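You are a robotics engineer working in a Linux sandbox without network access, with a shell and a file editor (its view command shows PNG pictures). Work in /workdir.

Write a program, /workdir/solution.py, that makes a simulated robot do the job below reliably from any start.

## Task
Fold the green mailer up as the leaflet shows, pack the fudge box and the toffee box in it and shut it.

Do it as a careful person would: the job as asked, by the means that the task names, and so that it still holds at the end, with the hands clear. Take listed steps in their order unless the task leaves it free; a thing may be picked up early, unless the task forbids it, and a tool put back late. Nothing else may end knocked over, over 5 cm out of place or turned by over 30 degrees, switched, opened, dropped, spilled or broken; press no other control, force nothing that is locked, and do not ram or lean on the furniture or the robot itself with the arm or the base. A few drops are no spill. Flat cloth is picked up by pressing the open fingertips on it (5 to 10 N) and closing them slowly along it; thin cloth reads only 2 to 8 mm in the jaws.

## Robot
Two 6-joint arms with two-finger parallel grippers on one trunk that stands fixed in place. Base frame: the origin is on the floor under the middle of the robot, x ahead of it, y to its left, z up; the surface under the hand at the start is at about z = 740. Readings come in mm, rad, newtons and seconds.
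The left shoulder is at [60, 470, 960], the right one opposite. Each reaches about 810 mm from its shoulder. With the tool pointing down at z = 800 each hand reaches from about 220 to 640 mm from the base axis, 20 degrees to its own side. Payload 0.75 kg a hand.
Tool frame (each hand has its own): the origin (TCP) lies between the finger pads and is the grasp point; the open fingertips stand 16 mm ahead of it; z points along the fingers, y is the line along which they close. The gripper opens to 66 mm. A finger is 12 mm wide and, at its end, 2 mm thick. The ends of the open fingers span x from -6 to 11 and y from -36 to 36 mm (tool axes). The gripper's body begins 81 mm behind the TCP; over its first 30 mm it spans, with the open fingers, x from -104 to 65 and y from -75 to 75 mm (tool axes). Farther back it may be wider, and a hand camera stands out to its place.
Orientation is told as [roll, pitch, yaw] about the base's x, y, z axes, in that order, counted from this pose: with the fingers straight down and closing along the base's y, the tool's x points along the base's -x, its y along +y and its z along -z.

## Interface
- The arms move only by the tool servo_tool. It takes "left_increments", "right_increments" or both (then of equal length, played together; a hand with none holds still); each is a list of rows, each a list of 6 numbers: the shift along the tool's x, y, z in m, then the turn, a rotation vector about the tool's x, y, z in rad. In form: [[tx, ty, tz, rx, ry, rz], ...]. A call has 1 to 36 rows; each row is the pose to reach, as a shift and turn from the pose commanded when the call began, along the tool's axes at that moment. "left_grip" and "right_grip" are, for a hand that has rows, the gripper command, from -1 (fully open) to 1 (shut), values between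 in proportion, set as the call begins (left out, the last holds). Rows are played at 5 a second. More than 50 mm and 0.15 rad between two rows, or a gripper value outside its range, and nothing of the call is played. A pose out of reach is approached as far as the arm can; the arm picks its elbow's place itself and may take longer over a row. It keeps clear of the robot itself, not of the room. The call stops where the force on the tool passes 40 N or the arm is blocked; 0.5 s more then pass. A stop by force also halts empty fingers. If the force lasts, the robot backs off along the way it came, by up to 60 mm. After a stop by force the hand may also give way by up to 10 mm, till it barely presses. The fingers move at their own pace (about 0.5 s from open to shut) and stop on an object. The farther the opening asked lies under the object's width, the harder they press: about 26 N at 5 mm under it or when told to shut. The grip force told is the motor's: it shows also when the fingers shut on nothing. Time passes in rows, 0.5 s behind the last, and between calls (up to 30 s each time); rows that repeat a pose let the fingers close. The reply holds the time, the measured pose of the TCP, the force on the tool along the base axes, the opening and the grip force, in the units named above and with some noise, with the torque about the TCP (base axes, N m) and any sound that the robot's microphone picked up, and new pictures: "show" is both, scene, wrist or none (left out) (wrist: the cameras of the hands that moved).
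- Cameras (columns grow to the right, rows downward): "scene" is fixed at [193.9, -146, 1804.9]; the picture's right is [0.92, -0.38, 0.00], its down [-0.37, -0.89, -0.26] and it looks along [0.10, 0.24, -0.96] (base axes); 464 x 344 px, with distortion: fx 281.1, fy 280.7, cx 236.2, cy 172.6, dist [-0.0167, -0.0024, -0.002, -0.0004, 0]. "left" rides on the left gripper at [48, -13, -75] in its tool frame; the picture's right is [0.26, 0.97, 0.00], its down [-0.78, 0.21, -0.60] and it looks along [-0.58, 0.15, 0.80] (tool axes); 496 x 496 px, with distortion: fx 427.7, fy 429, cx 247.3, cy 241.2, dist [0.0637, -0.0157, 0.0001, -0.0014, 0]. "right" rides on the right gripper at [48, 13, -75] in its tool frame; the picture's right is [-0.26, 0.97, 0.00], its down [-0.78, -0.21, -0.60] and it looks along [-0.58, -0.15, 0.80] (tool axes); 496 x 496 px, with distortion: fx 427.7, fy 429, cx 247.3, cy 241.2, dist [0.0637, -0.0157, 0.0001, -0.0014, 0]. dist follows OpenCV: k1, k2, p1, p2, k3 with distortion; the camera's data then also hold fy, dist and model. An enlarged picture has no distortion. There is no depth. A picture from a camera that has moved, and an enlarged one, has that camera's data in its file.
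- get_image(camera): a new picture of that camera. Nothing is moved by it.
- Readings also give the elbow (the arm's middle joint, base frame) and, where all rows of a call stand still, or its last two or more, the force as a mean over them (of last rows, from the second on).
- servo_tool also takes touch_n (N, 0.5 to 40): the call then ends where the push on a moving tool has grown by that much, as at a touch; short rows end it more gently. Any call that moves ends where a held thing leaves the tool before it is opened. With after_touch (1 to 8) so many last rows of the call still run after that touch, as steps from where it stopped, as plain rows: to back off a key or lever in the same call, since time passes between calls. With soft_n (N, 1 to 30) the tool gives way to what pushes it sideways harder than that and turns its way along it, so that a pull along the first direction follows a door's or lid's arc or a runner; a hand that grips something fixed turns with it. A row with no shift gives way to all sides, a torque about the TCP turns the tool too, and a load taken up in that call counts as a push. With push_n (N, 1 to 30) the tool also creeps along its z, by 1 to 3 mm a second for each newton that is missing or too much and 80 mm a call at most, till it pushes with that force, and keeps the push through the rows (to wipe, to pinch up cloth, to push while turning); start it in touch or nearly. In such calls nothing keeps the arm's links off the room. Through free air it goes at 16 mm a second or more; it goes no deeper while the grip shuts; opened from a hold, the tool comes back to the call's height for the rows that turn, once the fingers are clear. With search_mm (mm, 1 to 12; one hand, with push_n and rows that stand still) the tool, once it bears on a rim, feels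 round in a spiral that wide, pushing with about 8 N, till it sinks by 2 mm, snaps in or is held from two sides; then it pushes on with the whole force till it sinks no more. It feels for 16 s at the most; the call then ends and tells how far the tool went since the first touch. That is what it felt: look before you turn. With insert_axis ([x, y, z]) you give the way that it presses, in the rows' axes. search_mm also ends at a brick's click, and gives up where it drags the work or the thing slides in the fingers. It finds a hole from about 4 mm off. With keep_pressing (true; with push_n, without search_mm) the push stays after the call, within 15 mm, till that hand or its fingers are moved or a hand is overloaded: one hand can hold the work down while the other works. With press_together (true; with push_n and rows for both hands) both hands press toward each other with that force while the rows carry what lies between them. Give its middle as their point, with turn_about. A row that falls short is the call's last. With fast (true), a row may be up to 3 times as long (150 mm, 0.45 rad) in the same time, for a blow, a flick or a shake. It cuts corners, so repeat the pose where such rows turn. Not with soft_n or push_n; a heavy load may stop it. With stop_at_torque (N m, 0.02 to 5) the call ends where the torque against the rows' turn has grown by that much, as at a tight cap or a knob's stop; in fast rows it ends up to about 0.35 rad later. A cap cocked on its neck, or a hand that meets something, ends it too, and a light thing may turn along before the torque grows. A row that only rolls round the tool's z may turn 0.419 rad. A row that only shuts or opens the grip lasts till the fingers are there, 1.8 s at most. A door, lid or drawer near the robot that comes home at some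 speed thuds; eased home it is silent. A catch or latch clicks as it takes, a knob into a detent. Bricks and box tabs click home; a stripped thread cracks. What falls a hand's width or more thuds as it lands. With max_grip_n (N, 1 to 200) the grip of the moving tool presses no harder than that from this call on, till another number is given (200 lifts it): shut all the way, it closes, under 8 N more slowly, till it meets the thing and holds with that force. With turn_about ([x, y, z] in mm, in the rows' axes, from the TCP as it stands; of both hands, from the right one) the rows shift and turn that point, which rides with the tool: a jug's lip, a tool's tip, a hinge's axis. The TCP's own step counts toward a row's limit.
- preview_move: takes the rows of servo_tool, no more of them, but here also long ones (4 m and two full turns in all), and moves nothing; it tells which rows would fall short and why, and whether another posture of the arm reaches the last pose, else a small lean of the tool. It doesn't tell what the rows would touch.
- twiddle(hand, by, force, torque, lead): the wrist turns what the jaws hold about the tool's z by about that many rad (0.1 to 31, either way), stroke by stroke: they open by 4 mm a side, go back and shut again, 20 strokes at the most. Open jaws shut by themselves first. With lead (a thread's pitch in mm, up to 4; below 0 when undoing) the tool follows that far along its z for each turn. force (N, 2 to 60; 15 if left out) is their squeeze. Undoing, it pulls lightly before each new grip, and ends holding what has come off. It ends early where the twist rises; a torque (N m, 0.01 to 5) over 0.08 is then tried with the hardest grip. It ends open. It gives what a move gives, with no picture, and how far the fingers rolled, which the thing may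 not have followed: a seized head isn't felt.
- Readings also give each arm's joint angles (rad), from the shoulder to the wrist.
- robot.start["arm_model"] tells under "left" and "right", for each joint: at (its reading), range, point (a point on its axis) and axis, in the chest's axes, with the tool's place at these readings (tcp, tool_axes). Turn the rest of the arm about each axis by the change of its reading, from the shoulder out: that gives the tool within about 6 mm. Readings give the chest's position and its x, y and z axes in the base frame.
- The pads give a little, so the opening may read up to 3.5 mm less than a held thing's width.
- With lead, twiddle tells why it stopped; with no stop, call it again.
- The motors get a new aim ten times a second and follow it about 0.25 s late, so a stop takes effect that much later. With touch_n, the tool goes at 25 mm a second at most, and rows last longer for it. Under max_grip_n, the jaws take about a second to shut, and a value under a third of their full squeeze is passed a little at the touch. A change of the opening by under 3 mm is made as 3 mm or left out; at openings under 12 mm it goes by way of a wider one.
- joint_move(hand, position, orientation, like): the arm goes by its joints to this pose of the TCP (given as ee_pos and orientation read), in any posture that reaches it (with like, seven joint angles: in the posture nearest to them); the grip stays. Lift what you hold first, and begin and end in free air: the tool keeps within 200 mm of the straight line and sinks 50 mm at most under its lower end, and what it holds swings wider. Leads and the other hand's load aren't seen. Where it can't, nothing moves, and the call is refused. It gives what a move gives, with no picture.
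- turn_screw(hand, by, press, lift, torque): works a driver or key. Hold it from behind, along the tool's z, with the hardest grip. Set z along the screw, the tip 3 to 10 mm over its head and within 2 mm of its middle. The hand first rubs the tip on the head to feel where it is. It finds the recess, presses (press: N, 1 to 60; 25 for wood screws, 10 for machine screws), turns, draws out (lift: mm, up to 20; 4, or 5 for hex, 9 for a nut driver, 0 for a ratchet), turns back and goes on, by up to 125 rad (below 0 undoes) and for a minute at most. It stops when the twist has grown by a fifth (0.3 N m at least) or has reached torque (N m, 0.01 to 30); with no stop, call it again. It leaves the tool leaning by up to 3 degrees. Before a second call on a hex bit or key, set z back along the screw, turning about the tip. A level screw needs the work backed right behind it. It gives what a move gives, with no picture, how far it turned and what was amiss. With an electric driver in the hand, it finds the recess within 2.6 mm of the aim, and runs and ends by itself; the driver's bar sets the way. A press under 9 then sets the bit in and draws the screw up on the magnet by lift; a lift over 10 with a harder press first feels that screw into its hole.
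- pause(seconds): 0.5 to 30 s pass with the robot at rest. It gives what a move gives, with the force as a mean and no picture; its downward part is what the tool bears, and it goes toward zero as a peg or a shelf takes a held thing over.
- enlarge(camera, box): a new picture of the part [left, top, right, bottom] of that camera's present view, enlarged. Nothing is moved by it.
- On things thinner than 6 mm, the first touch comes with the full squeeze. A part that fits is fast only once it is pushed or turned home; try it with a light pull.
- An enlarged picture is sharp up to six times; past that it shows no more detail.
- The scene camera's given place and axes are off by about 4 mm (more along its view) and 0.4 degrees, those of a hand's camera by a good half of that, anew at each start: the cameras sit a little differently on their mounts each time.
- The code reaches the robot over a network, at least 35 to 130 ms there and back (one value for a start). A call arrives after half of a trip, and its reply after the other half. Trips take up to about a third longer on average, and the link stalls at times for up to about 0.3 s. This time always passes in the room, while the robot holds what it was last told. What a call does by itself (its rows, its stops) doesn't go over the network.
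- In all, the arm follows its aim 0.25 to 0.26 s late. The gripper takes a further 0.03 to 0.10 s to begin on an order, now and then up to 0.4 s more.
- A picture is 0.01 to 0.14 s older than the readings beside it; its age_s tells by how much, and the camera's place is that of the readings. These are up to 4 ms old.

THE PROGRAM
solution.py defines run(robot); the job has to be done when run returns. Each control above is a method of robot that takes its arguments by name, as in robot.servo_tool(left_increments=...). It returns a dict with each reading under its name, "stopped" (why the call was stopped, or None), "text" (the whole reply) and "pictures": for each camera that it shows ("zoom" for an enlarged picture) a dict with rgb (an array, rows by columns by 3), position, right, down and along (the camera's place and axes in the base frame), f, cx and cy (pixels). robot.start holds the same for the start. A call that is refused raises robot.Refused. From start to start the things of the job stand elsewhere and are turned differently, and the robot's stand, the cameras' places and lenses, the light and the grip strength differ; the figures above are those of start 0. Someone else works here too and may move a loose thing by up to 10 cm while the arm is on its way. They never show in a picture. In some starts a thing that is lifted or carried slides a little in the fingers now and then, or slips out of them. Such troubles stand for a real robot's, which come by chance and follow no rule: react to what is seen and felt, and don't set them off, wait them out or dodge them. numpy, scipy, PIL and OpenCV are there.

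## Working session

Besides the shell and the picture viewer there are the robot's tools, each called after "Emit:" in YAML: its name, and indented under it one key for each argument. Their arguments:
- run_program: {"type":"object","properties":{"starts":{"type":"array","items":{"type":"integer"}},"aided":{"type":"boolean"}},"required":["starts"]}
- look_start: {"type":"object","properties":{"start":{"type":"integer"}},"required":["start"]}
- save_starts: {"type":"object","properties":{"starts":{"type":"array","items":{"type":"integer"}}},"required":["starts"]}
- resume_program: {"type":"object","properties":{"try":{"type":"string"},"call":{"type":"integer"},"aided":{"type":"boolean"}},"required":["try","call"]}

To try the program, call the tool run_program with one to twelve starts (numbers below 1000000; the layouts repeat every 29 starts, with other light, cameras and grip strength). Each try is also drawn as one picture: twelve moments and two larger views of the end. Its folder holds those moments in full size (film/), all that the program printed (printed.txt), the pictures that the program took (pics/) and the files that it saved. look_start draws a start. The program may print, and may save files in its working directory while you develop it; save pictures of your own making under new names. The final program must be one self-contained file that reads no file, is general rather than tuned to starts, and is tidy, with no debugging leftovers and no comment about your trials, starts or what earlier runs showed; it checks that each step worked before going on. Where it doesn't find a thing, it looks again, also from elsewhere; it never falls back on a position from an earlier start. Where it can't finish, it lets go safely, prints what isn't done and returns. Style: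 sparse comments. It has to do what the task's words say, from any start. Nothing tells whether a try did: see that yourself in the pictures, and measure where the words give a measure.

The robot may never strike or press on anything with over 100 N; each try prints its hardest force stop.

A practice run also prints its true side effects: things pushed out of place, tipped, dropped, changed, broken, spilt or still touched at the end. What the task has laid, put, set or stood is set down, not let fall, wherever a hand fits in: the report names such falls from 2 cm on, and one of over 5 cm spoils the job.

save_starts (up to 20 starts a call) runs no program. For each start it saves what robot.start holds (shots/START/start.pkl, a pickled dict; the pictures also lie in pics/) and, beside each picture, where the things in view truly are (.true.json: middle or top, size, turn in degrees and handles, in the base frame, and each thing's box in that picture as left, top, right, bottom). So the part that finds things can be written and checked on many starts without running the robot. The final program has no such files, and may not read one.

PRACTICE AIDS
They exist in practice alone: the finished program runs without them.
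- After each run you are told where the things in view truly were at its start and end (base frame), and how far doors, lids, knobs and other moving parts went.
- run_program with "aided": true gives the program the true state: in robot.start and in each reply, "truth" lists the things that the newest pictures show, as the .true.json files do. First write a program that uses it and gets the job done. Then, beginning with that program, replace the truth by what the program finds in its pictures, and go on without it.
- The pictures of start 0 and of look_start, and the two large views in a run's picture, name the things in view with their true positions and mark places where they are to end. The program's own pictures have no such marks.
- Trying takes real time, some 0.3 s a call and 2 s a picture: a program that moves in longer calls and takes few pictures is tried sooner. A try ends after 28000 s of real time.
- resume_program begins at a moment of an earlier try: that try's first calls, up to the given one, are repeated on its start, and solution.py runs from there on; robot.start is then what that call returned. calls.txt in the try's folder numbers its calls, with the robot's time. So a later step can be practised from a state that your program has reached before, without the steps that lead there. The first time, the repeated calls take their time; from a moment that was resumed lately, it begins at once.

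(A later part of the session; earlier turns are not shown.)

```bash
cd /workdir && cat src/f_fold.py
```

```text
ON_LID = at([205, 60, CARD], hand(-30, 20, 110))
ON_BASE = at([-6, 44, CARD], hand(90, 13, 140))
BESIDE_WING = at([-10, 30, CARD], hand(90, 6, 140))
BESIDE_EARS = at([-3, 49, CARD], hand(-185, 15, 123))
ON_FRONT_WALL = at([-77, 43, CARD], hand(-88, 25, 155))
NEAR_FRONT = at([-16, 54, CARD], hand(-178, 22, 95))
NEAR_BACK = at([32, 75, CARD], hand(-180, 17, 186))


def astride(v, z, tilt, gap=OPEN, which=-1):
    """A hand across the left side wall, placed by its inner fingertip."""
    return at([-28, v, z], hand(0, tilt) @ ry(-12), finger(gap, which))


def outside(z, gap, tilt=0, v=109.8):
    return astride(v, z, tilt, gap, 1)


class Folding(Hands):
    def __init__(self, robot):
        super().__init__(robot)
        self.place = WORK_PLACE
        self.tabs_home = {arm: 0 for arm in self.arms}

    def lies_at(self, place, slack=1.0):
        off = inv(place) @ self.frame
        return np.all(np.abs([*off[:2, 3], yaw_of(off)]) < slack * np.array([12, 14, 4.5]))

    def slide_to(self, place):
        """Slides the mailer, while its side flaps lie flat, to where both arms can work on it."""
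        for _ in range(7):
            if self.lies_at(place):
                return
            off, yaw = inv(place) @ self.frame, yaw_of(self.frame)
            upright = {a: rz(-yaw * a.side) @ hand(-165, 12, 45) for a in self.arms}
            if norm(off[:2, 3]) > 45:
                arm = self.left if off[1, 3] > 0 else self.right
                spots = {arm: at([40, 50, CARD], upright[arm])}
                way = [on_table(place[0, 3], self.frame[1, 3], yaw), on_table(*place[:2, 3], yaw)]
            else:
                spots = {a: at([52, 160, CARD], upright[a]) for a in self.arms}
                way = [place]
            self.stand_aside(*self.arms)
            self.travel({a: [self.own(a, above(T, 80))] for a, T in spots.items()}, gap=0)
            self.make_sure_unmoved()
            self.press_down(spots, 12)
            self.drag(way, 12)
            self.stand_aside(*spots)
            self.look()
        raise Setback("the mailer does not slide into place")

    def drag(self, way, force):
        spots = {a: (apply(inv(self.frame), a.tip), a.pose[:3, :3]) for a in self.holding}

        def stretch(arm):
            tip, R = spots[arm]
            ahead = (apply(self.frame, tip) - arm.tip) * [1, 1, 0]
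            pull = force * (0.55 * ahead / max(norm(ahead), 4) - [0, 0, 1])
            return [arm.bearing(at(arm.tip + s * ahead, R), pull) for s in (0.1, 1)]

        for end in way + way[-1:] * 2:
            for row in divided({0: self.frame}, {0: end}, 40, 10):
                self.frame = row[0]
                self.move({a: stretch(a) for a in spots}, step=12, rest=1)

    def keep_in_place(self):
        """Brings the standing mailer back if it has got too far from where both arms can work on it."""
        if self.angles["back"] < 76 or self.angles["lid"] > 15 or self.lies_at(self.place, 1.25):
            return
        arm, wall = self.left if self.frame[1, 3] > 0 else self.right, self.angles["front"]
        if wall > 75:
            spot = apply(panel("front", front=wall), [FRONT_U - 46, 35, CARD / 2])
            grasp = at(spot, hand(-90, 90 - wall, 180))
            self.stand_aside(*self.arms)
            self.swing(arm, behind(grasp, 70), gap=36)
            self.make_sure_unmoved(8)
            self.go(arm, grasp)
            self.pinch(arm, "front wall")
            self.carry(arm, self.place)
            self.fingers(arm, 30)
            self.move({arm: [behind(arm.goal, 70)]})
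        elif not self.lies_at(self.place, 3):
            self.stand_aside(*self.arms)
            self.hold(arm, ON_BASE, 12)
            self.drag([on_table(*self.place[:2, 3], yaw_of(self.frame))], 12)
        else:
            return
        self.stand_aside(arm)
        self.look()

    def carry(self, arm, place):
        """Moves the mailer by the part that this hand grips."""
        for _ in range(3):
            self.look()
            if self.lies_at(place, 0.6):
                return
            there = place @ inv(self.frame) @ arm.goal
            self.move({arm: [above(arm.goal, 9), above(there, 9), there]}, step=8, turn=3, rest=1)
            self.frame = place

    def back_wall(self):
        """Takes up a wing of the lid and, holding that, turns the lid and the back wall over."""
        arm, holder = self.left, self.right
        wing = Flap(["wing"], (212, 156.4), (0, 1))

        def grasp(wall, e, lag=0):
            return panel("wing", back=wall + lag, lid=-2 * lag, wing=e) @ at(
                [215, WING_V + 30, CARD / 2], rz(-18) @ SIDEWAYS @ rz(180))

        if self.angles["back"] < 12:
            self.slide_to(FLAT_PLACE)
            if self.angle(arm, "wing") < 20:
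                self.hold(holder, ON_LID, 18)
                self.reach(arm, wing.touch(0, 0, 25, 50), gap=OPEN)
                self.take_up(arm, wing, 20)
        spot = [-46, 75, CARD]
        first, last = at(spot, hand(-70, 19, 20)), at(spot, hand(-70, 36, 178))
        self.hold(holder, first if self.frame[0, 3] < 350 else last, 12)
        wall, e = self.angles["back"], max(self.angle(arm, "wing"), 40 - self.angles["back"])
        self.swing(arm, at([212, 210, 100 + wall], hand(90, 20)), behind(grasp(wall, e), 55), gap=40)
        self.settle(arm)
        self.go(arm, grasp(wall, e))
        self.pinch(arm, "wing")
        self.go(arm, *[grasp(a, e * max(0, 1 - (a - wall) / 50)) for a in np.linspace(wall, 65, 12)], step=20)
        self.check(arm, back=62, lid=0, wing=0)
        start, paths = self.frame, {arm: [], holder: []}
        for s in np.linspace(0, 1, 9)[1:]:
            self.frame = blend(start, WORK_PLACE @ pose([28, 0, 0], rz(2)), s)
            paths[arm].append(self.own(arm, grasp(65, 0)))
            paths[holder].append(self.own(holder, self.pushing(
                holder, blend(self.holding[holder], last, s * s), [5 * (s < 1), 0, -10])))
        self.move(paths, step=20)
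        self.look()
        self.go(arm, *[grasp(a, 0) for a in range(73, 123, 7)], step=20)
        del self.holding[holder]
        self.move({holder: [holder.pose, behind(holder.pose, 15)]})
        self.go(holder, at([-80, 135, 48], last[:3, :3]), at([-90, 230, 70], hand(-60, 20, 150)))
        over = [grasp(a, *between(a, [100, 125, 156], [(0, 0), (0, 8), (-14, 14)])) for a in np.linspace(96, 157, 9)]
        self.go(arm, *over[4:], step=20)
        self.wait(14)
        self.go(arm, *over[::-1], step=20)
        self.look({"back": 92, "lid": 3, "left wing": 0, "left back ear": -12, "right back ear": -12})
        if self.angles["front"] < 8:
            self.tip_forward(arm, grasp(92, 0, 4))
        self.carry(arm, WORK_PLACE @ pose([2, -3, 0], rz(2)))
        self.fingers(arm, 43)
        self.go(arm, behind(over[0], 60))
        self.check(arm, back=86, lid=0, wing=5, front=self.angles["front"])
        if self.angles["back"] < 76:
            raise Setback("the back wall does not stand")

    def tip_forward(self, arm, grasp):
        """Breaks in the front crease by tipping the base up while the front wall is held flat."""
        def tipped(*angles):
            self.go(arm, *[inv(panel("front", front=a)) @ grasp for a in angles], step=20)

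        self.hold(self.other(arm), ON_FRONT_WALL, 17)
        tipped(8, 16, 24, 32, 38, 43, 36, 28, 20)
        self.lift_off(self.other(arm))
        tipped(13, 6, 0)
        self.stand_aside(self.other(arm))
        self.angles["front"] = 15

    def front_wall(self):
        arm, holder = self.left, self.right
        wall = Flap(["front"], (-135.3, 26), (-1, 0), rx(-12))
        self.reach(arm, at([-120, 120, 110], hand(90, 10, 180)), wall.touch(0, 0, 15, 90), gap=OPEN)
        if self.angles["front"] < 35:
            self.hold(holder, NEAR_FRONT)
            self.take_up(arm, wall, 10)
            self.pry(arm, wall, max(4, self.angles["front"] - 4), 90, 4)
            self.check(arm, front=43)
            if self.angles["front"] < 25:
                raise Setback("the front wall stays flat")
        self.hold(holder, NEAR_BACK)
        for upto in (142, 147):
            self.pry(arm, wall, self.angles["front"] - 4, upto, 4, wait=14)
            self.look({"front": 86, "left front ear": -8, "right front ear": -8})
            if self.angles["front"] > 82:
                break
        self.go(arm, at([-120, 120, 110], hand(90, 10, 180)))
        if self.angles["front"] < 76:
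            raise Setback("the front wall does not stand")

    def back_ear(self, arm):
        self.stand_aside(arm)
        self.hold(self.other(arm), BESIDE_EARS)
        wall = self.angles["back"]
        leans = [(-103, 58, 73), (-114, 54, 76), (-102, 51, 83), (-55, 24, 132), (-62, 25, 160)]

        def push(a, r=53, up=0):
            p = apply(panel("back ear", back=wall, back_ear=a), [BACK_U + 25, EAR_V + r, -5])
            return at(p + [0, 0, up], hand(*between(a, [0, 35, 65, 100, 147], leans)))

        start = min(self.angle(arm, "back ear"), 0) - 22
        self.swing(arm, push(start, 120, 70), gap=0)
        self.go(arm, push(start, 85, 15), push(start))
        self.go(arm, *[push(a) for a in np.linspace(start + 12, 146, 14)], step=12)
        self.wait(10)
        self.go(arm, *[push(a) for a in (131, 119, 107, 95)], at([0, 135, 45], hand(-70, 28, 120)),
                at([-10, 180, 120], hand(-70, 20, 120)), step=20)
        self.check(arm, back_ear=86, back=wall - 5)
        if self.angle(arm, "back ear") < 70:
            raise Setback("a back ear is not folded")

    def front_ear(self, arm):
        self.hold(self.other(arm), BESIDE_EARS)
        wall, start = self.angles["front"], self.angle(arm, "front ear")

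        def grasp(a, wall=wall):
            ear = panel("front ear", front=wall, front_ear=a)
            R = panel("front ear", front=85, front_ear=a)[:3, :3] @ [[0, 0, 1], [-1, 0, 0], [0, -1, 0]] @ ry(-6)
            return at(apply(ear, [FRONT_U - 43, EAR_V + 45, CARD / 2]), R)

        self.swing(arm, behind(grasp(start), 70), gap=36)
        self.go(arm, grasp(start))
        self.pinch(arm, "front ear")
        self.go(arm, *[grasp(a) for a in np.linspace(start, 148, 13)[1:]], step=12)
        self.wait(10)
        self.go(arm, grasp(130), grasp(110), grasp(90))
        self.go(arm, grasp(90, 93), self.pushing(arm, grasp(90, 93), [2, 0, -5]), step=5, rest=2)
        self.go(arm, grasp(90, 91), step=5)
        self.fingers(arm, 20)
        self.go(arm, behind(grasp(90, 91), 70))
        self.check(arm, front_ear=86, front=87)
        if self.angle(arm, "front ear") < 70:
            raise Setback("a front ear is not folded")

    def right_back_wall(self):
        """Folding the back ears makes the back wall lean out. This sets it upright by one of them."""
        arm, wall, ear = self.right, self.angles["back"], self.angles["right back ear"]

        def grasp(a):
            p = apply(panel("back ear", back=a, back_ear=ear), [BACK_U + 44, EAR_V + 40, CARD / 2])
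            return at(p, hand(-180, 16 + a - wall, 180))

        if wall > 82:
            return
        self.hold(self.left, BESIDE_EARS)
        self.swing(arm, behind(grasp(wall), 60), gap=33)
        self.go(arm, grasp(wall))
        self.pinch(arm, "back ear")
        self.go(arm, grasp((wall + 93) / 2), grasp(93), self.pushing(arm, grasp(93), [-2, 0, -6]), step=5, rest=2)
        self.go(arm, grasp(91), step=5)
        self.fingers(arm, 20)
        self.go(arm, behind(grasp(91), 60))
        self.look({"back": 86})
        if self.angles["back"] < 79:
            raise Setback("the back wall leans out")

    def lid_back(self):
        """Bends the lid backward, out of the hands' way."""
        arm = self.left

        def push(a, off=0):
            return at(apply(panel("lid", back=88, lid=a), [LID_U + 95, 45, CARD + off]), hand(0, 45, 150))

        self.stand_aside(arm)
        self.hold(self.right, ON_BASE)
        self.reach(arm, at([-20, 120, 150], hand(0, 20, 150)), push(5, 25), gap=0)
        self.go(arm, *[push(a) for a in (5, -10, -25, -40, -52, -60)], step=12)
        self.go(arm, push(-35), push(0), at([-20, 120, 150], hand(0, 20, 150)))
        self.look({"back": 87, "lid": -23})
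        if self.angles["lid"] > -15:
            raise Setback("the lid does not lean back")

    def curl_side(self, arm):
        """Breaks in the creases of a side flap, so that it stands curled toward the box."""
        edge = Flap(["top", "inner"], (-12, 250.5), (0, 1), ry(-8), (6, 28))

        def scoop(v, z, gap=OPEN):
            return at([-38, v, z], hand(0, 50) @ ry(-10), finger(gap))

        def under(a, r, gap=OPEN):
            return scoop(TOP_V + r * cos(a) + 1.3 * sin(a), 1.3 + r * sin(a) - 1.3 * cos(a), gap)

        def grasp(outer, curl):
            return panel("inner", outer=outer, top=curl - 15, inner=15) @ at(
                [-38, INNER_V + 46, CARD / 2], SIDEWAYS @ ry(-10))

        start = self.angle(arm, "outer"), max(28, self.curl(arm))
        if start[0] + self.curl(arm) > 38:
            self.reach(arm, behind(grasp(*start), 65), gap=46)
            self.go(arm, grasp(*start), step=12)
        else:
            start = 10, 28
            self.reach(arm, edge.touch(0, 0, 15, 80), gap=OPEN)
            self.take_up(arm, edge, 9)
            self.go(arm, scoop(278, 35), scoop(262, 12))
            self.go(arm, scoop(256, 3.5), scoop(241, 3.5), step=4)
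            self.go(arm, under(8, 64), under(20, 65), under(32, 63), under(38, 52), step=7)
            self.go(arm, under(38, 52, 33), gap=33, step=8)
        self.go(arm, grasp(*start), gap=0, step=8, rest=2)
        if arm.gap < 0.8:
            raise Setback("missed the side flap")
        # Pushing along the outer wall makes its top crease give, rather than the inner one beside it.
        for outer, curl, along, across in ((16, 42, 11, 3), (24, 58, 14, 4), (30, 74, 14, 4), (28, 90, 13, 2),
                                           (21, 105, 10, 1), (15, 115, 6, 0)):
            if curl > min(start[1], 80):
                self.go(arm, self.pushing(arm, grasp(outer, curl), rx(outer) @ [0, -along, across]), step=8, turn=5)
        self.go(arm, grasp(30, 97), grasp(45, 83), grasp(57, 71), step=12)
        self.go(arm, grasp(45, 70), grasp(30, 68), step=15)
        self.fingers(arm, 33)
        self.go(arm, behind(grasp(30, 68), 54))
        self.check(arm, outer=28, top=48, inner=6)
        if not self.is_curled(arm):
            raise Setback("a side flap is not curled")

    def curl(self, arm):
        return self.angle(arm, "top") + self.angle(arm, "inner")

    def is_curled(self, arm):
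        return self.angle(arm, "outer") > 15 and self.curl(arm) > 33

    def side_wall(self, arm):
        """Rolls a side flap over the ears and presses its tabs into the slots."""
        self.stand_aside(arm)
        self.hold(self.other(arm), ON_BASE)
        if not self.is_curled(arm):
            self.curl_side(arm)
        if self.angle(arm, "outer") < 75:
            self.tabs_home[arm] = 0
            self.swing(arm, astride(215, 130, 45), astride(205, 88, 52), gap=OPEN)
            self.go(arm, astride(150, 92, 50), astride(117, 92, 45), astride(104, 81, 40), astride(101, 71, 35),
                    step=10, turn=4)
            self.wait(10)
            self.go(arm, astride(99, 82, 33), astride(76, 82, 26), astride(50, 80, 18), astride(46, 67, 11),
                    step=10, turn=4)
        else:
            self.reach(arm, outside(130, OPEN, v=115), gap=OPEN)
        self.go(arm, outside(55, OPEN, v=111.8), step=10, turn=4)
        self.clicks = self.tabs_home[arm]
        try:
            self.lock_side(arm)
        finally:
            self.tabs_home[arm] = self.clicks
        self.check(arm, outer=90, top=82, inner=98)
        if self.tabs_home[arm] < 2 or self.angle(arm, "outer") < 82:
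            raise Setback("a side wall is not locked")

    def lock_side(self, arm):
        """Pinches the inner wall against the outer one and rocks the hand until both tabs have clicked."""
        holder = self.other(arm)
        for gap, z, then in ((66, 46, 57), (57, 35, 47), (47, 26, 37), (37, 19, 30), (30, 13, 24)):
            self.go(arm, outside(z, then), gap=gap, step=5)
        self.go(arm, outside(11, 14), gap=0, rest=3)
        self.move({holder: [holder.bearing(holder.pose, [0, 0, -11])]})
        for rock in (10, 12, 15, 15):
            if self.clicks < 2:
                tilt = rock if arm.gap > 10 else -rock
                self.go(arm, outside(11, arm.gap, tilt), outside(11, 9, tilt), outside(11, 9), turn=4, rest=1)
        self.go(arm, astride(105, 14, 0, 0), astride(105, 85, 0, 0), gap=30)
        self.go(arm, astride(102.5, 80, 0, 0), gap=0, rest=1)
        top = astride(102.5, 72, 0, 0)
        self.go(arm, top, step=4)
        self.go(arm, self.pushing(arm, top, [0, 0, -12]), step=5, rest=2)
        self.go(arm, top, astride(125, 110, 0, 0))

    def tuck(self):
        arm, self.place = self.left, NEAR_PLACE
        self.keep_in_place()
        self.stand_aside(arm)
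        self.hold(self.right, ON_BASE)
        wall, lid, start = (self.angles[name] for name in ("back", "lid", "tuck"))

        def grasp(a):
            return panel("tuck", back=wall, lid=lid, tuck=a) @ at(
                [TUCK_U + 35, 72, CARD / 2], rz(-30) @ SIDEWAYS @ rz(180))

        self.swing(arm, at([20, 230, 190], hand(100, 40)), behind(grasp(start), 70), gap=43)
        self.go(arm, grasp(start), step=15)
        self.pinch(arm, "tuck flap")
        self.go(arm, *[grasp(a) for a in np.linspace(start, 132, 13)[1:]], step=15)
        self.wait(10)
        self.go(arm, *[grasp(a) for a in (118, 105, 91, 78)], step=15)
        self.fingers(arm, 33)
        self.go(arm, behind(grasp(78), 70))
        self.check(arm, tuck=77, lid=lid)
        if self.angles["tuck"] < 60:
            raise Setback("the tuck flap is not bent")

    def wing(self, arm):
        """Pushes a wing over with one finger and squeezes it against the lid with both."""
        if arm is self.right:
            self.stand_aside(arm)
        self.hold(self.other(arm), BESIDE_WING)
        wall, lid, R = self.angles["back"], self.angles["lid"], rz(-25) @ SIDEWAYS
        F = panel("lid", back=wall, lid=lid)

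        def touch(a, r=48, give=0):
            p = [LID_U + 54, WING_V + r * cos(a) + 1.3 * sin(a), 1.3 + r * sin(a) - 1.3 * cos(a)]
            return panel("lid", back=wall, lid=lid + give) @ at(p, R, finger(OPEN, -1))

        def push(a):
            force = F[:3, :3] @ [0, -sin(a), cos(a)] * np.interp(a, [-10, 15], [0, 5])
            return self.pushing(arm, touch(a, give=np.interp(a, [-10, 20, 60, 90, 120], [0, 10, 10, 5, 0])), force)

        self.swing(arm, touch(-15, 120), gap=OPEN)
        self.go(arm, touch(-20, 75), touch(-20), step=15)
        self.go(arm, *[push(a) for a in np.linspace(-10, 125, 16)], step=10)
        for gap in (40, 21):
            self.go(arm, F @ at([LID_U + 54, WING_V - 40, -1], R, finger(gap)), gap=gap, step=8, rest=1)
        self.wait(10)
        self.go(arm, touch(130), gap=OPEN, step=8)
        self.go(arm, touch(110), touch(90), touch(70), touch(50, 70), touch(20, 120), step=15)
        self.check(arm, wing=88, lid=lid)
        if self.angle(arm, "wing") < 75:
            raise Setback("a wing is not bent")
```

```bash
cd /workdir && cat src/g_pack.py; cat mk3.sh; cat sm.sh; cat lg3.sh; ls dev
```

```text
ON_SIDE_WALL = at([5, 103.5, 71], hand(0, 40))
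PARKING_X, PARKING_Y, CLEAR_Y = 385.0, 450.0, 385.0


class Packing(Folding):
    def __init__(self, robot):
        super().__init__(robot)
        self.boxes = {}

    def spot_box(self, name, arm, centre, reach, least):
        score, box = find_label(name, self.hand_view(arm, 1), centre, reach)
        self.boxes.pop(name, None)
        if score > least:
            self.boxes[name] = box
        return score > least

    def find_box(self, name):
        """Where a sweets box was last seen. If it is lost, both hands' cameras seek it from above."""
        if name in self.boxes:
            return self.boxes[name]
        for x, y in ((320, 390), (280, 260), (250, 480), (400, 480), (330, 140)):
            self.travel({a: [mirror(a, at([x, y, TABLE + 260], hand(0, 25, 0)))] for a in self.arms}, gap=OPEN)
            if any(self.spot_box(name, a, [x + 50, a.side * (y + 30), TABLE], 220, 0.55) for a in self.arms):
                return self.boxes[name]
        raise Setback(f"the {name} box is not in sight")

    def is_packed(self, name):
        return np.all(np.abs(apply(inv(self.frame), self.find_box(name)[:3, 3])[:2]) < [55, 85])

    def pick(self, name):
        """Takes a sweets box by its long sides. Returns the arm."""
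        def grasp():
            grasps = [self.boxes[name] @ at([0, 0, 7], hand(yaw)) for yaw in (0, 180)]
            return min(grasps, key=lambda T: abs(arm.ik(T)[5] - roll))

        def still_there(reach, least, mm):
            before = self.boxes[name]
            if not self.spot_box(name, arm, before[:3, 3], reach, least):
                return False
            change = inv(before) @ self.boxes[name]
            return norm(change[:3, 3]) < mm and abs(wrap(yaw_of(change), 180)) < mm

        for _ in range(5):
            arm, roll = self.left if self.find_box(name)[1, 3] > self.frame[1, 3] else self.right, 0
            self.travel({arm: [grasp() @ pose([35, 0, -up]) for up in (130, 60)]}, gap=OPEN)
            roll = arm.joints[5]
            if still_there(110, 0.55, 15):
                self.move({arm: [above(grasp(), 28)]})
                self.settle(arm)
                target = grasp()
                if still_there(8, 0.45, 5):
                    self.move({arm: [target]}, step=10)
                    self.move({arm: [target]}, gap=0, rest=5, max_grip_n=12)
                    del self.boxes[name]
                    self.still_held(arm, name)
                    return arm
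                self.boxes.pop(name, None)
            self.move({arm: [above(arm.goal, 100)]})
        raise Setback(f"the {name} box keeps moving")

    def holds(self, arm, name):
        return arm.grip > 0.9 and abs(arm.gap + 1 - BOXES[name][1]) < 4

    def still_held(self, arm, name):
        if not self.holds(arm, name):
            raise Setback(f"the {name} box is not in the fingers")

    def set_aside(self, arm, name):
        y = arm.side * max(PARKING_Y, abs(arm.tip[1]))
        held, place = arm.goal, at([PARKING_X, y, TABLE + 6], hand(0))
        lift = 12 if abs(apply(inv(self.frame), arm.tip)[1]) > 180 or self.angles["back"] < 10 else 100
        self.move({arm: [above(held, max(0, TABLE + 6 + lift - arm.tip[2]))]}, step=6)
        self.move({arm: [above(place, lift), above(place, 12)]}, step=20)
        self.move({arm: [place]}, step=6)
        self.still_held(arm, name)
        self.fingers(arm, OPEN, max_grip_n=200)
        self.move({arm: [above(place, 120)]})
        self.boxes[name] = on_table(PARKING_X, y, 0)

    def clear_table(self):
        """Sets the sweets boxes aside if they lie where the mailer is to be folded."""
        for name, (length, width, _) in BOXES.items():
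            box = self.find_box(name)
            if abs(box[1, 3]) - np.abs(box[1, :2]) @ [length / 2, width / 2] < CLEAR_Y:
                self.set_aside(self.pick(name), name)

    def pack(self, name, set_down):
        self.lift_off(*self.arms)
        if self.is_packed(name):
            return
        self.stand_aside(*self.arms)
        arm = self.pick(name)
        try:
            self.move({arm: [above(arm.goal, 15)]}, step=8)
            self.swing(arm, at([-30, 230, 25], hand(-90)))
            self.look()
            self.go(arm, at([-40, 210, 100], hand(-90)))
            self.still_held(arm, name)
            set_down(arm, name)
        except Setback:
            if self.holds(arm, name):
                self.set_aside(arm, name)
            raise
        self.look()
        if not self.spot_box(name, arm, self.frame[:3, 3] + [0, 0, CARD], 80, 0.45):
            self.go(arm, at([-45, 75, 130], hand(-90)))
            self.spot_box(name, arm, self.frame[:3, 3] + [0, 0, CARD], 80, 0.45)
        self.stand_aside(arm)
        if not self.is_packed(name):
            raise Setback(f"the {name} box is not in the mailer")

    def set_at_back(self, arm, name):
        """Leans the first box, so that the hand stays clear of the lid, and sets it by the back wall."""
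        def edge(u, z):
            return at([u, 20, z], hand(-90, 18, 180), TIP + [0, -BOXES[name][1] / 2, 7])

        self.go(arm, edge(-44, 95), edge(-24, 85), edge(-4, 50), edge(6, 22), step=20)
        self.go(arm, edge(8, 1.5), step=6, rest=1)
        self.go(arm, edge(6, 2.5), gap=BOXES[name][1] + 9, rest=2, max_grip_n=200)
        self.go(arm, edge(-4, 30), step=10)
        self.go(arm, edge(-24, 90), edge(-45, 110))

    def set_at_front(self, arm, name):
        def middle(u, z):
            return at([u, 20, z], hand(-90, 3, 0))

        self.go(arm, middle(-40, 100), middle(-30, 90), middle(-26, 45), step=20)
        self.go(arm, middle(-24, 30), middle(-19, 9), step=5, rest=1)
        self.go(arm, middle(-17, 9), gap=BOXES[name][1] + 7, rest=2, max_grip_n=200)
        self.go(arm, middle(-19, 36), step=10)
        self.go(arm, middle(-40, 115))

    def lower_lid(self, arm):
        """Pushes the lid forward until its wings are in the box."""
        def push(a, force=1):
            r, turn, lean = between(a, [-21, 0, 15, 35, 62], [
                (14, -50, 30), (28, -46, 36), (32, -38, 42), (34, -20, 44), (34, 7, 44)])
            T = at(apply(panel("lid", back=90.5, lid=a), [TUCK_U - r, 58, 0]),
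                   ry(-turn) @ rx(lean - 90) @ rz(-90) @ DOWN, finger(OPEN))
            normal, down = np.interp(a, [-21, 0], [1, 3.5]), np.interp(a, [-21, 0, 40], [0, 2, 0])
            return self.pushing(arm, T, force * np.array([-normal * cos(a), 0, -normal * sin(a) - down]))

        start = self.angles["lid"]
        self.reach(arm, behind(push(start, 0), 90), gap=OPEN)
        self.go(arm, push(start, 0) @ pose([0, 4, -15]))
        self.go(arm, push(start, 0) @ pose([0, 4, 0]), step=5)
        self.go(arm, *[push(a) for a in np.linspace(start, 62, 15)[1:]], step=8, turn=5)
        self.go(arm, *[push(a, 0) for a in (55, 45, 35, 28)], step=10, turn=5)
        self.go(arm, behind(push(28, 0), 90))
        self.look({"lid": 35, "tuck": self.angles["tuck"]})

    def tuck_in(self, arm):
        """With one finger on the lid and one on the tuck flap, steers the flap behind the front wall."""
        on_tuck, on_lid = 38, 48

        def span(tuck):
            return np.sqrt(on_tuck**2 + on_lid**2 + 2 * on_tuck * on_lid * cos(tuck))

        def press(lid, turn, gap):
            return at(apply(panel("lid", back=90.5, lid=lid), [TUCK_U - on_lid, 50, 0]),
                      ry(-turn) @ rx(-48) @ rz(90) @ DOWN, finger(gap, -1))

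        def astride(lid, tuck):
            return press(lid, lid - 90 + np.degrees(np.arcsin(on_tuck * sin(tuck) / span(tuck))), span(tuck))

        def push(lid, tuck):
            bend, close = 5 * min(1, (tuck - tuck_0) / 30), 5 * min(1, (lid - lid_0) / 12)
            a = lid + tuck - 90
            return self.pushing(arm, astride(lid, tuck),
                                [bend * sin(a) - close * cos(lid), 0, -bend * cos(a) - close * sin(lid)])

        lid_0, tuck_0 = self.angles["lid"], min(self.angles["tuck"], 90)
        self.reach(arm, behind(astride(lid_0, tuck_0), 80), gap=OPEN)
        self.go(arm, behind(astride(lid_0, tuck_0), 15))
        self.go(arm, astride(lid_0, tuck_0), step=5)
        stages = np.array([(lid_0, tuck_0), (min(lid_0 + 6, 50), 98), (54, 116), (62, 118), (69, 118)])
        for a, b in zip(stages, stages[1:]):
            self.go(arm, *[push(*(a + (b - a) * s / 3)) for s in (1, 2, 3)], gap=span(b[1]), step=6, turn=4)
        self.go(arm, self.pushing(arm, press(70, 8, span(118)), [-2, 0, -6]), step=6, turn=5)
        for lid, turn in ((73, 3), (81, 0), (90, 0), (92, 0)):
            self.go(arm, self.pushing(arm, press(lid, turn, OPEN), [0, 0, -9]), gap=OPEN, step=6, turn=5)
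        self.go(arm, press(90, 0, OPEN), above(press(90, 0, OPEN), 90), step=8)

    def shut(self):
        arm = self.left
        self.hold(self.right, ON_SIDE_WALL, 13)
        if self.angles["lid"] < 25:
            self.lower_lid(arm)
        self.tuck_in(arm)
        self.stand_aside(*self.arms)
        self.wait(3)
        self.look({"lid": 90, "tuck": 90})
        if self.angles["lid"] < 80 or self.angles["tuck"] < 72:
            raise Setback("the lid is not shut")
#!/bin/bash
# mk3.sh "python tail" [run call]   (dev build with logging); mk3.sh final = the real program
cd /workdir
if [ "$1" = final ]; then cat src/[a-h]_*.py > solution.py; python3 -c "exec(open('solution.py').read())"; exit; fi
cat src/[a-h]_*.py exp/aid0.py exp/aid2.py > solution.py; echo -e "$1" >> solution.py
if [ -n "$2" ]; then python3 - $2 $3 >> solution.py <<'P'
import sys,pickle,glob
f=open(glob.glob(f'runs/{sys.argv[1]}*/states.pkl')[0],'rb'); n=int(sys.argv[2]); best=None
try:
    while 1:
        s=pickle.load(f)
        if s['n']==n: best=s
except EOFError: pass
assert best
print('STATE=',repr(pickle.dumps(best)))
P
fi
python3 -c "exec(open('solution.py').read())"
#!/bin/bash
# sm.sh RUN : compact summary of a dev run
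for d in /workdir/runs/$1_start*; do echo "== ${d##*_} $(grep MARK $d/log.txt | tail -1 | cut -c1-60)"; grep -E "SETBACK|CRASH|LOST|leant|out of reach|thud" $d/log.txt | sed -E 's/\(the readings.*//; s/SETBACK Setback in //; s/, approached as far as the arm can//' | cut -c1-${2:-130} | head -${3:-6}; done
#!/bin/bash
# lg3.sh RUN [start] [from MARK index] [width]
for d in /workdir/runs/$1_start${2:-*}; do echo "== $d"; awk -v m="MARK ${3:-0} " 'index($0,m){p=1} p' $d/log.txt | cut -c1-${4:-170}; done
a1.py
a2.py
a3.py
a4.py
a5.py
a6.py
a7.py
base.py
cam.py
e1.py
e10.py
e2.py
e3.py
e4.py
e5.py
e6.py
e7.py
e8.py
e9.py
flat.py
kin.py
mont.py
mot.py
ortho11.npy
```

```bash
cd /workdir && grep -E "(toffee|fudge) [lr] 80 " runs/073_start*/log.txt | sed 's/runs\/073_//; s/\/log.txt//' | cut -c1-200 | head -60; echo; grep -B12 -A6 "LOST" runs/073_start20/log.txt | cut -c1-190; ls runs/073_start20 | head -20; ls runs/073* -d
```

```text
start12:#478    fudge l 80 0.70 [430.8, 13.9] 89 true [433.0, 13.0, 754.0] 89.0 0 [31.9, 16.0]
start12:#523    toffee r 80 0.69 [365.9, -15.1] 94 true [368.0, -17.0, 753.0] 92.0 0 [-19.8, -18.9]
start13:#516    fudge l 80 0.66 [414.1, 25.1] 92 true [415.0, 27.0, 754.0] -88.0 0 [31.3, 19.1]
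start13:#541    toffee r 80 0.67 [365.4, -11.3] 90 true [367.0, -11.0, 753.0] 91.0 0 [-20.6, -17.5]
start14:#528    fudge l 80 0.67 [415.9, 33.4] 92 true [419.0, 30.0, 754.0] 91.0 0 [29.8, 27.4]
start14:#553    toffee r 80 0.69 [369.3, -6.0] 92 true [374.0, -11.0, 753.0] -90.0 0 [-18.9, -15.4]
start17:#497    fudge l 80 0.66 [434.5, 18.4] 87 true [431.0, 15.0, 754.0] -93.0 0 [33.5, 23.7]
start17:#542    toffee r 80 0.69 [365.2, -10.7] 92 true [363.0, -15.0, 753.0] -89.0 0 [-20.1, -16.7]
start19:#476    fudge l 80 0.65 [432.9, 13.8] 89 true [435.0, 15.0, 754.0] 90.0 0 [33.0, 17.3]
start19:#521    toffee r 80 0.67 [365.3, -8.6] 92 true [368.0, -9.0, 753.0] 92.0 0 [-19.0, -17.2]
start20:#457    fudge l 80 0.65 [426.9, 13.7] 87 true [428.0, 13.0, 754.0] 89.0 0 [31.9, 19.7]
start20:#482    toffee r 80 0.71 [374.5, -19.6] 88 true [377.0, -22.0, 753.0] 88.0 0 [-19.8, -16.7]
start21:#524    fudge l 80 0.68 [414.6, 21.4] 91 true [416.0, 23.0, 754.0] 91.0 0 [31.9, 20.6]
start21:#549    toffee r 80 0.66 [364.8, -12.4] 90 true [366.0, -13.0, 753.0] -89.0 0 [-19.9, -15.1]
start22:#517    fudge l 80 0.67 [416.7, 25.3] 92 true [418.0, 30.0, 754.0] -87.0 0 [30.7, 24.0]
start22:#542    toffee r 80 0.69 [369.4, -12.2] 92 true [372.0, -10.0, 753.0] 92.0 0 [-19.8, -18.5]
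start23:#535    fudge l 80 0.69 [415.9, 26.0] 92 true [411.0, 29.0, 754.0] 92.0 0 [32.1, 21.7]
start23:#560    toffee r 80 0.65 [366.6, -13.1] 91 true [365.0, -12.0, 753.0] -88.0 0 [-19.8, -18.5]
start24:#483    fudge l 80 0.70 [427.3, 12.0] 87 true [431.0, 13.0, 754.0] -92.0 0 [32.1, 18.1]
start24:#543    toffee r 80 0.72 [374.3, -19.6] 88 true [379.0, -21.0, 753.0] 88.0 0 [-19.6, -18.9]
start25:#530    fudge l 80 0.66 [413.6, 21.4] 90 true [415.0, 24.0, 754.0] 92.0 0 [33.3, 19.1]
start25:#555    toffee r 80 0.69 [361.9, -11.4] 90 true [366.0, -13.0, 753.0] -89.0 0 [-19.0, -16.9]
start26:#536    fudge l 80 0.63 [410.5, 25.2] 92 true [406.0, 28.0, 754.0] 92.0 0 [32.1, 23.0]
start26:#561    toffee r 80 0.65 [360.7, -15.8] 91 true [358.0, -16.0, 753.0] 91.0 0 [-19.3, -18.8]

#447    (394,-6,-1.1) F- B- l- t- |e90,90 s90,84,95 w93 |e90,90 s90,88,91 w94
#456    (396,-6,-1.0) F90 B90 l-23 t78 |e90,90 s90,84,95 w93 |e-,- s-,88,- w94
#457    fudge l 80 0.65 [426.9, 13.7] 87 true [428.0, 13.0, 754.0] 89.0 0 [31.9, 19.7]
#458 MARK 17 packing the toffee box t 909 Fmax [14.0, 5.0]
#461    toffee r 110 0.91 [383.9, -444.0] 0 true [390.0, -446.0, 750.0] 0.0 0 [2.3, -440.0]
#465    toffee r 8 0.71 [383.9, -445.0] 0 true [390.0, -446.0, 750.0] 0.0 0 [2.3, -440.0]
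#472    (396,-6,-1.1) F- B- l- t- |e90,90 s90,84,95 w93 |e90,90 s90,88,91 w94
#481    (397,-6,-1.7) F89 B90 l-22 t77 |e90,- s-,84,- w- |e90,90 s90,88,91 w94
#482    toffee r 80 0.71 [374.5, -19.6] 88 true [377.0, -22.0, 753.0] 88.0 0 [-19.8, -16.7]
#483 MARK 18 shutting the lid t 945 Fmax [8.0, 19.0]
#487    (397,-6,-1.7) F89 B90 l-22 t77 |e90,- s-,84,- w- |e90,90 s90,88,91 w94
#498    (397,-6,-2.0) F89 B91 l33 t78 |e-,- s-,84,- w93 |e90,90 s90,88,91 w94 !tuck=65
#516 LOST right 6.4
#520    (399,-6,-2.9) F- B- l- t- |e90,90 s90,84,95 w93 |e90,90 s90,89,91 w94
#520 MARK end t 1021 Fmax [17.0, 17.0]
calls.txt
film
film.png
log.txt
looks.pkl
pics
printed.txt
solution.py
states.pkl
trace.txt
runs/073_start12
runs/073_start13
runs/073_start14
runs/073_start17
runs/073_start19
runs/073_start20
runs/073_start21
runs/073_start22
runs/073_start23
runs/073_start24
runs/073_start25
runs/073_start26
```

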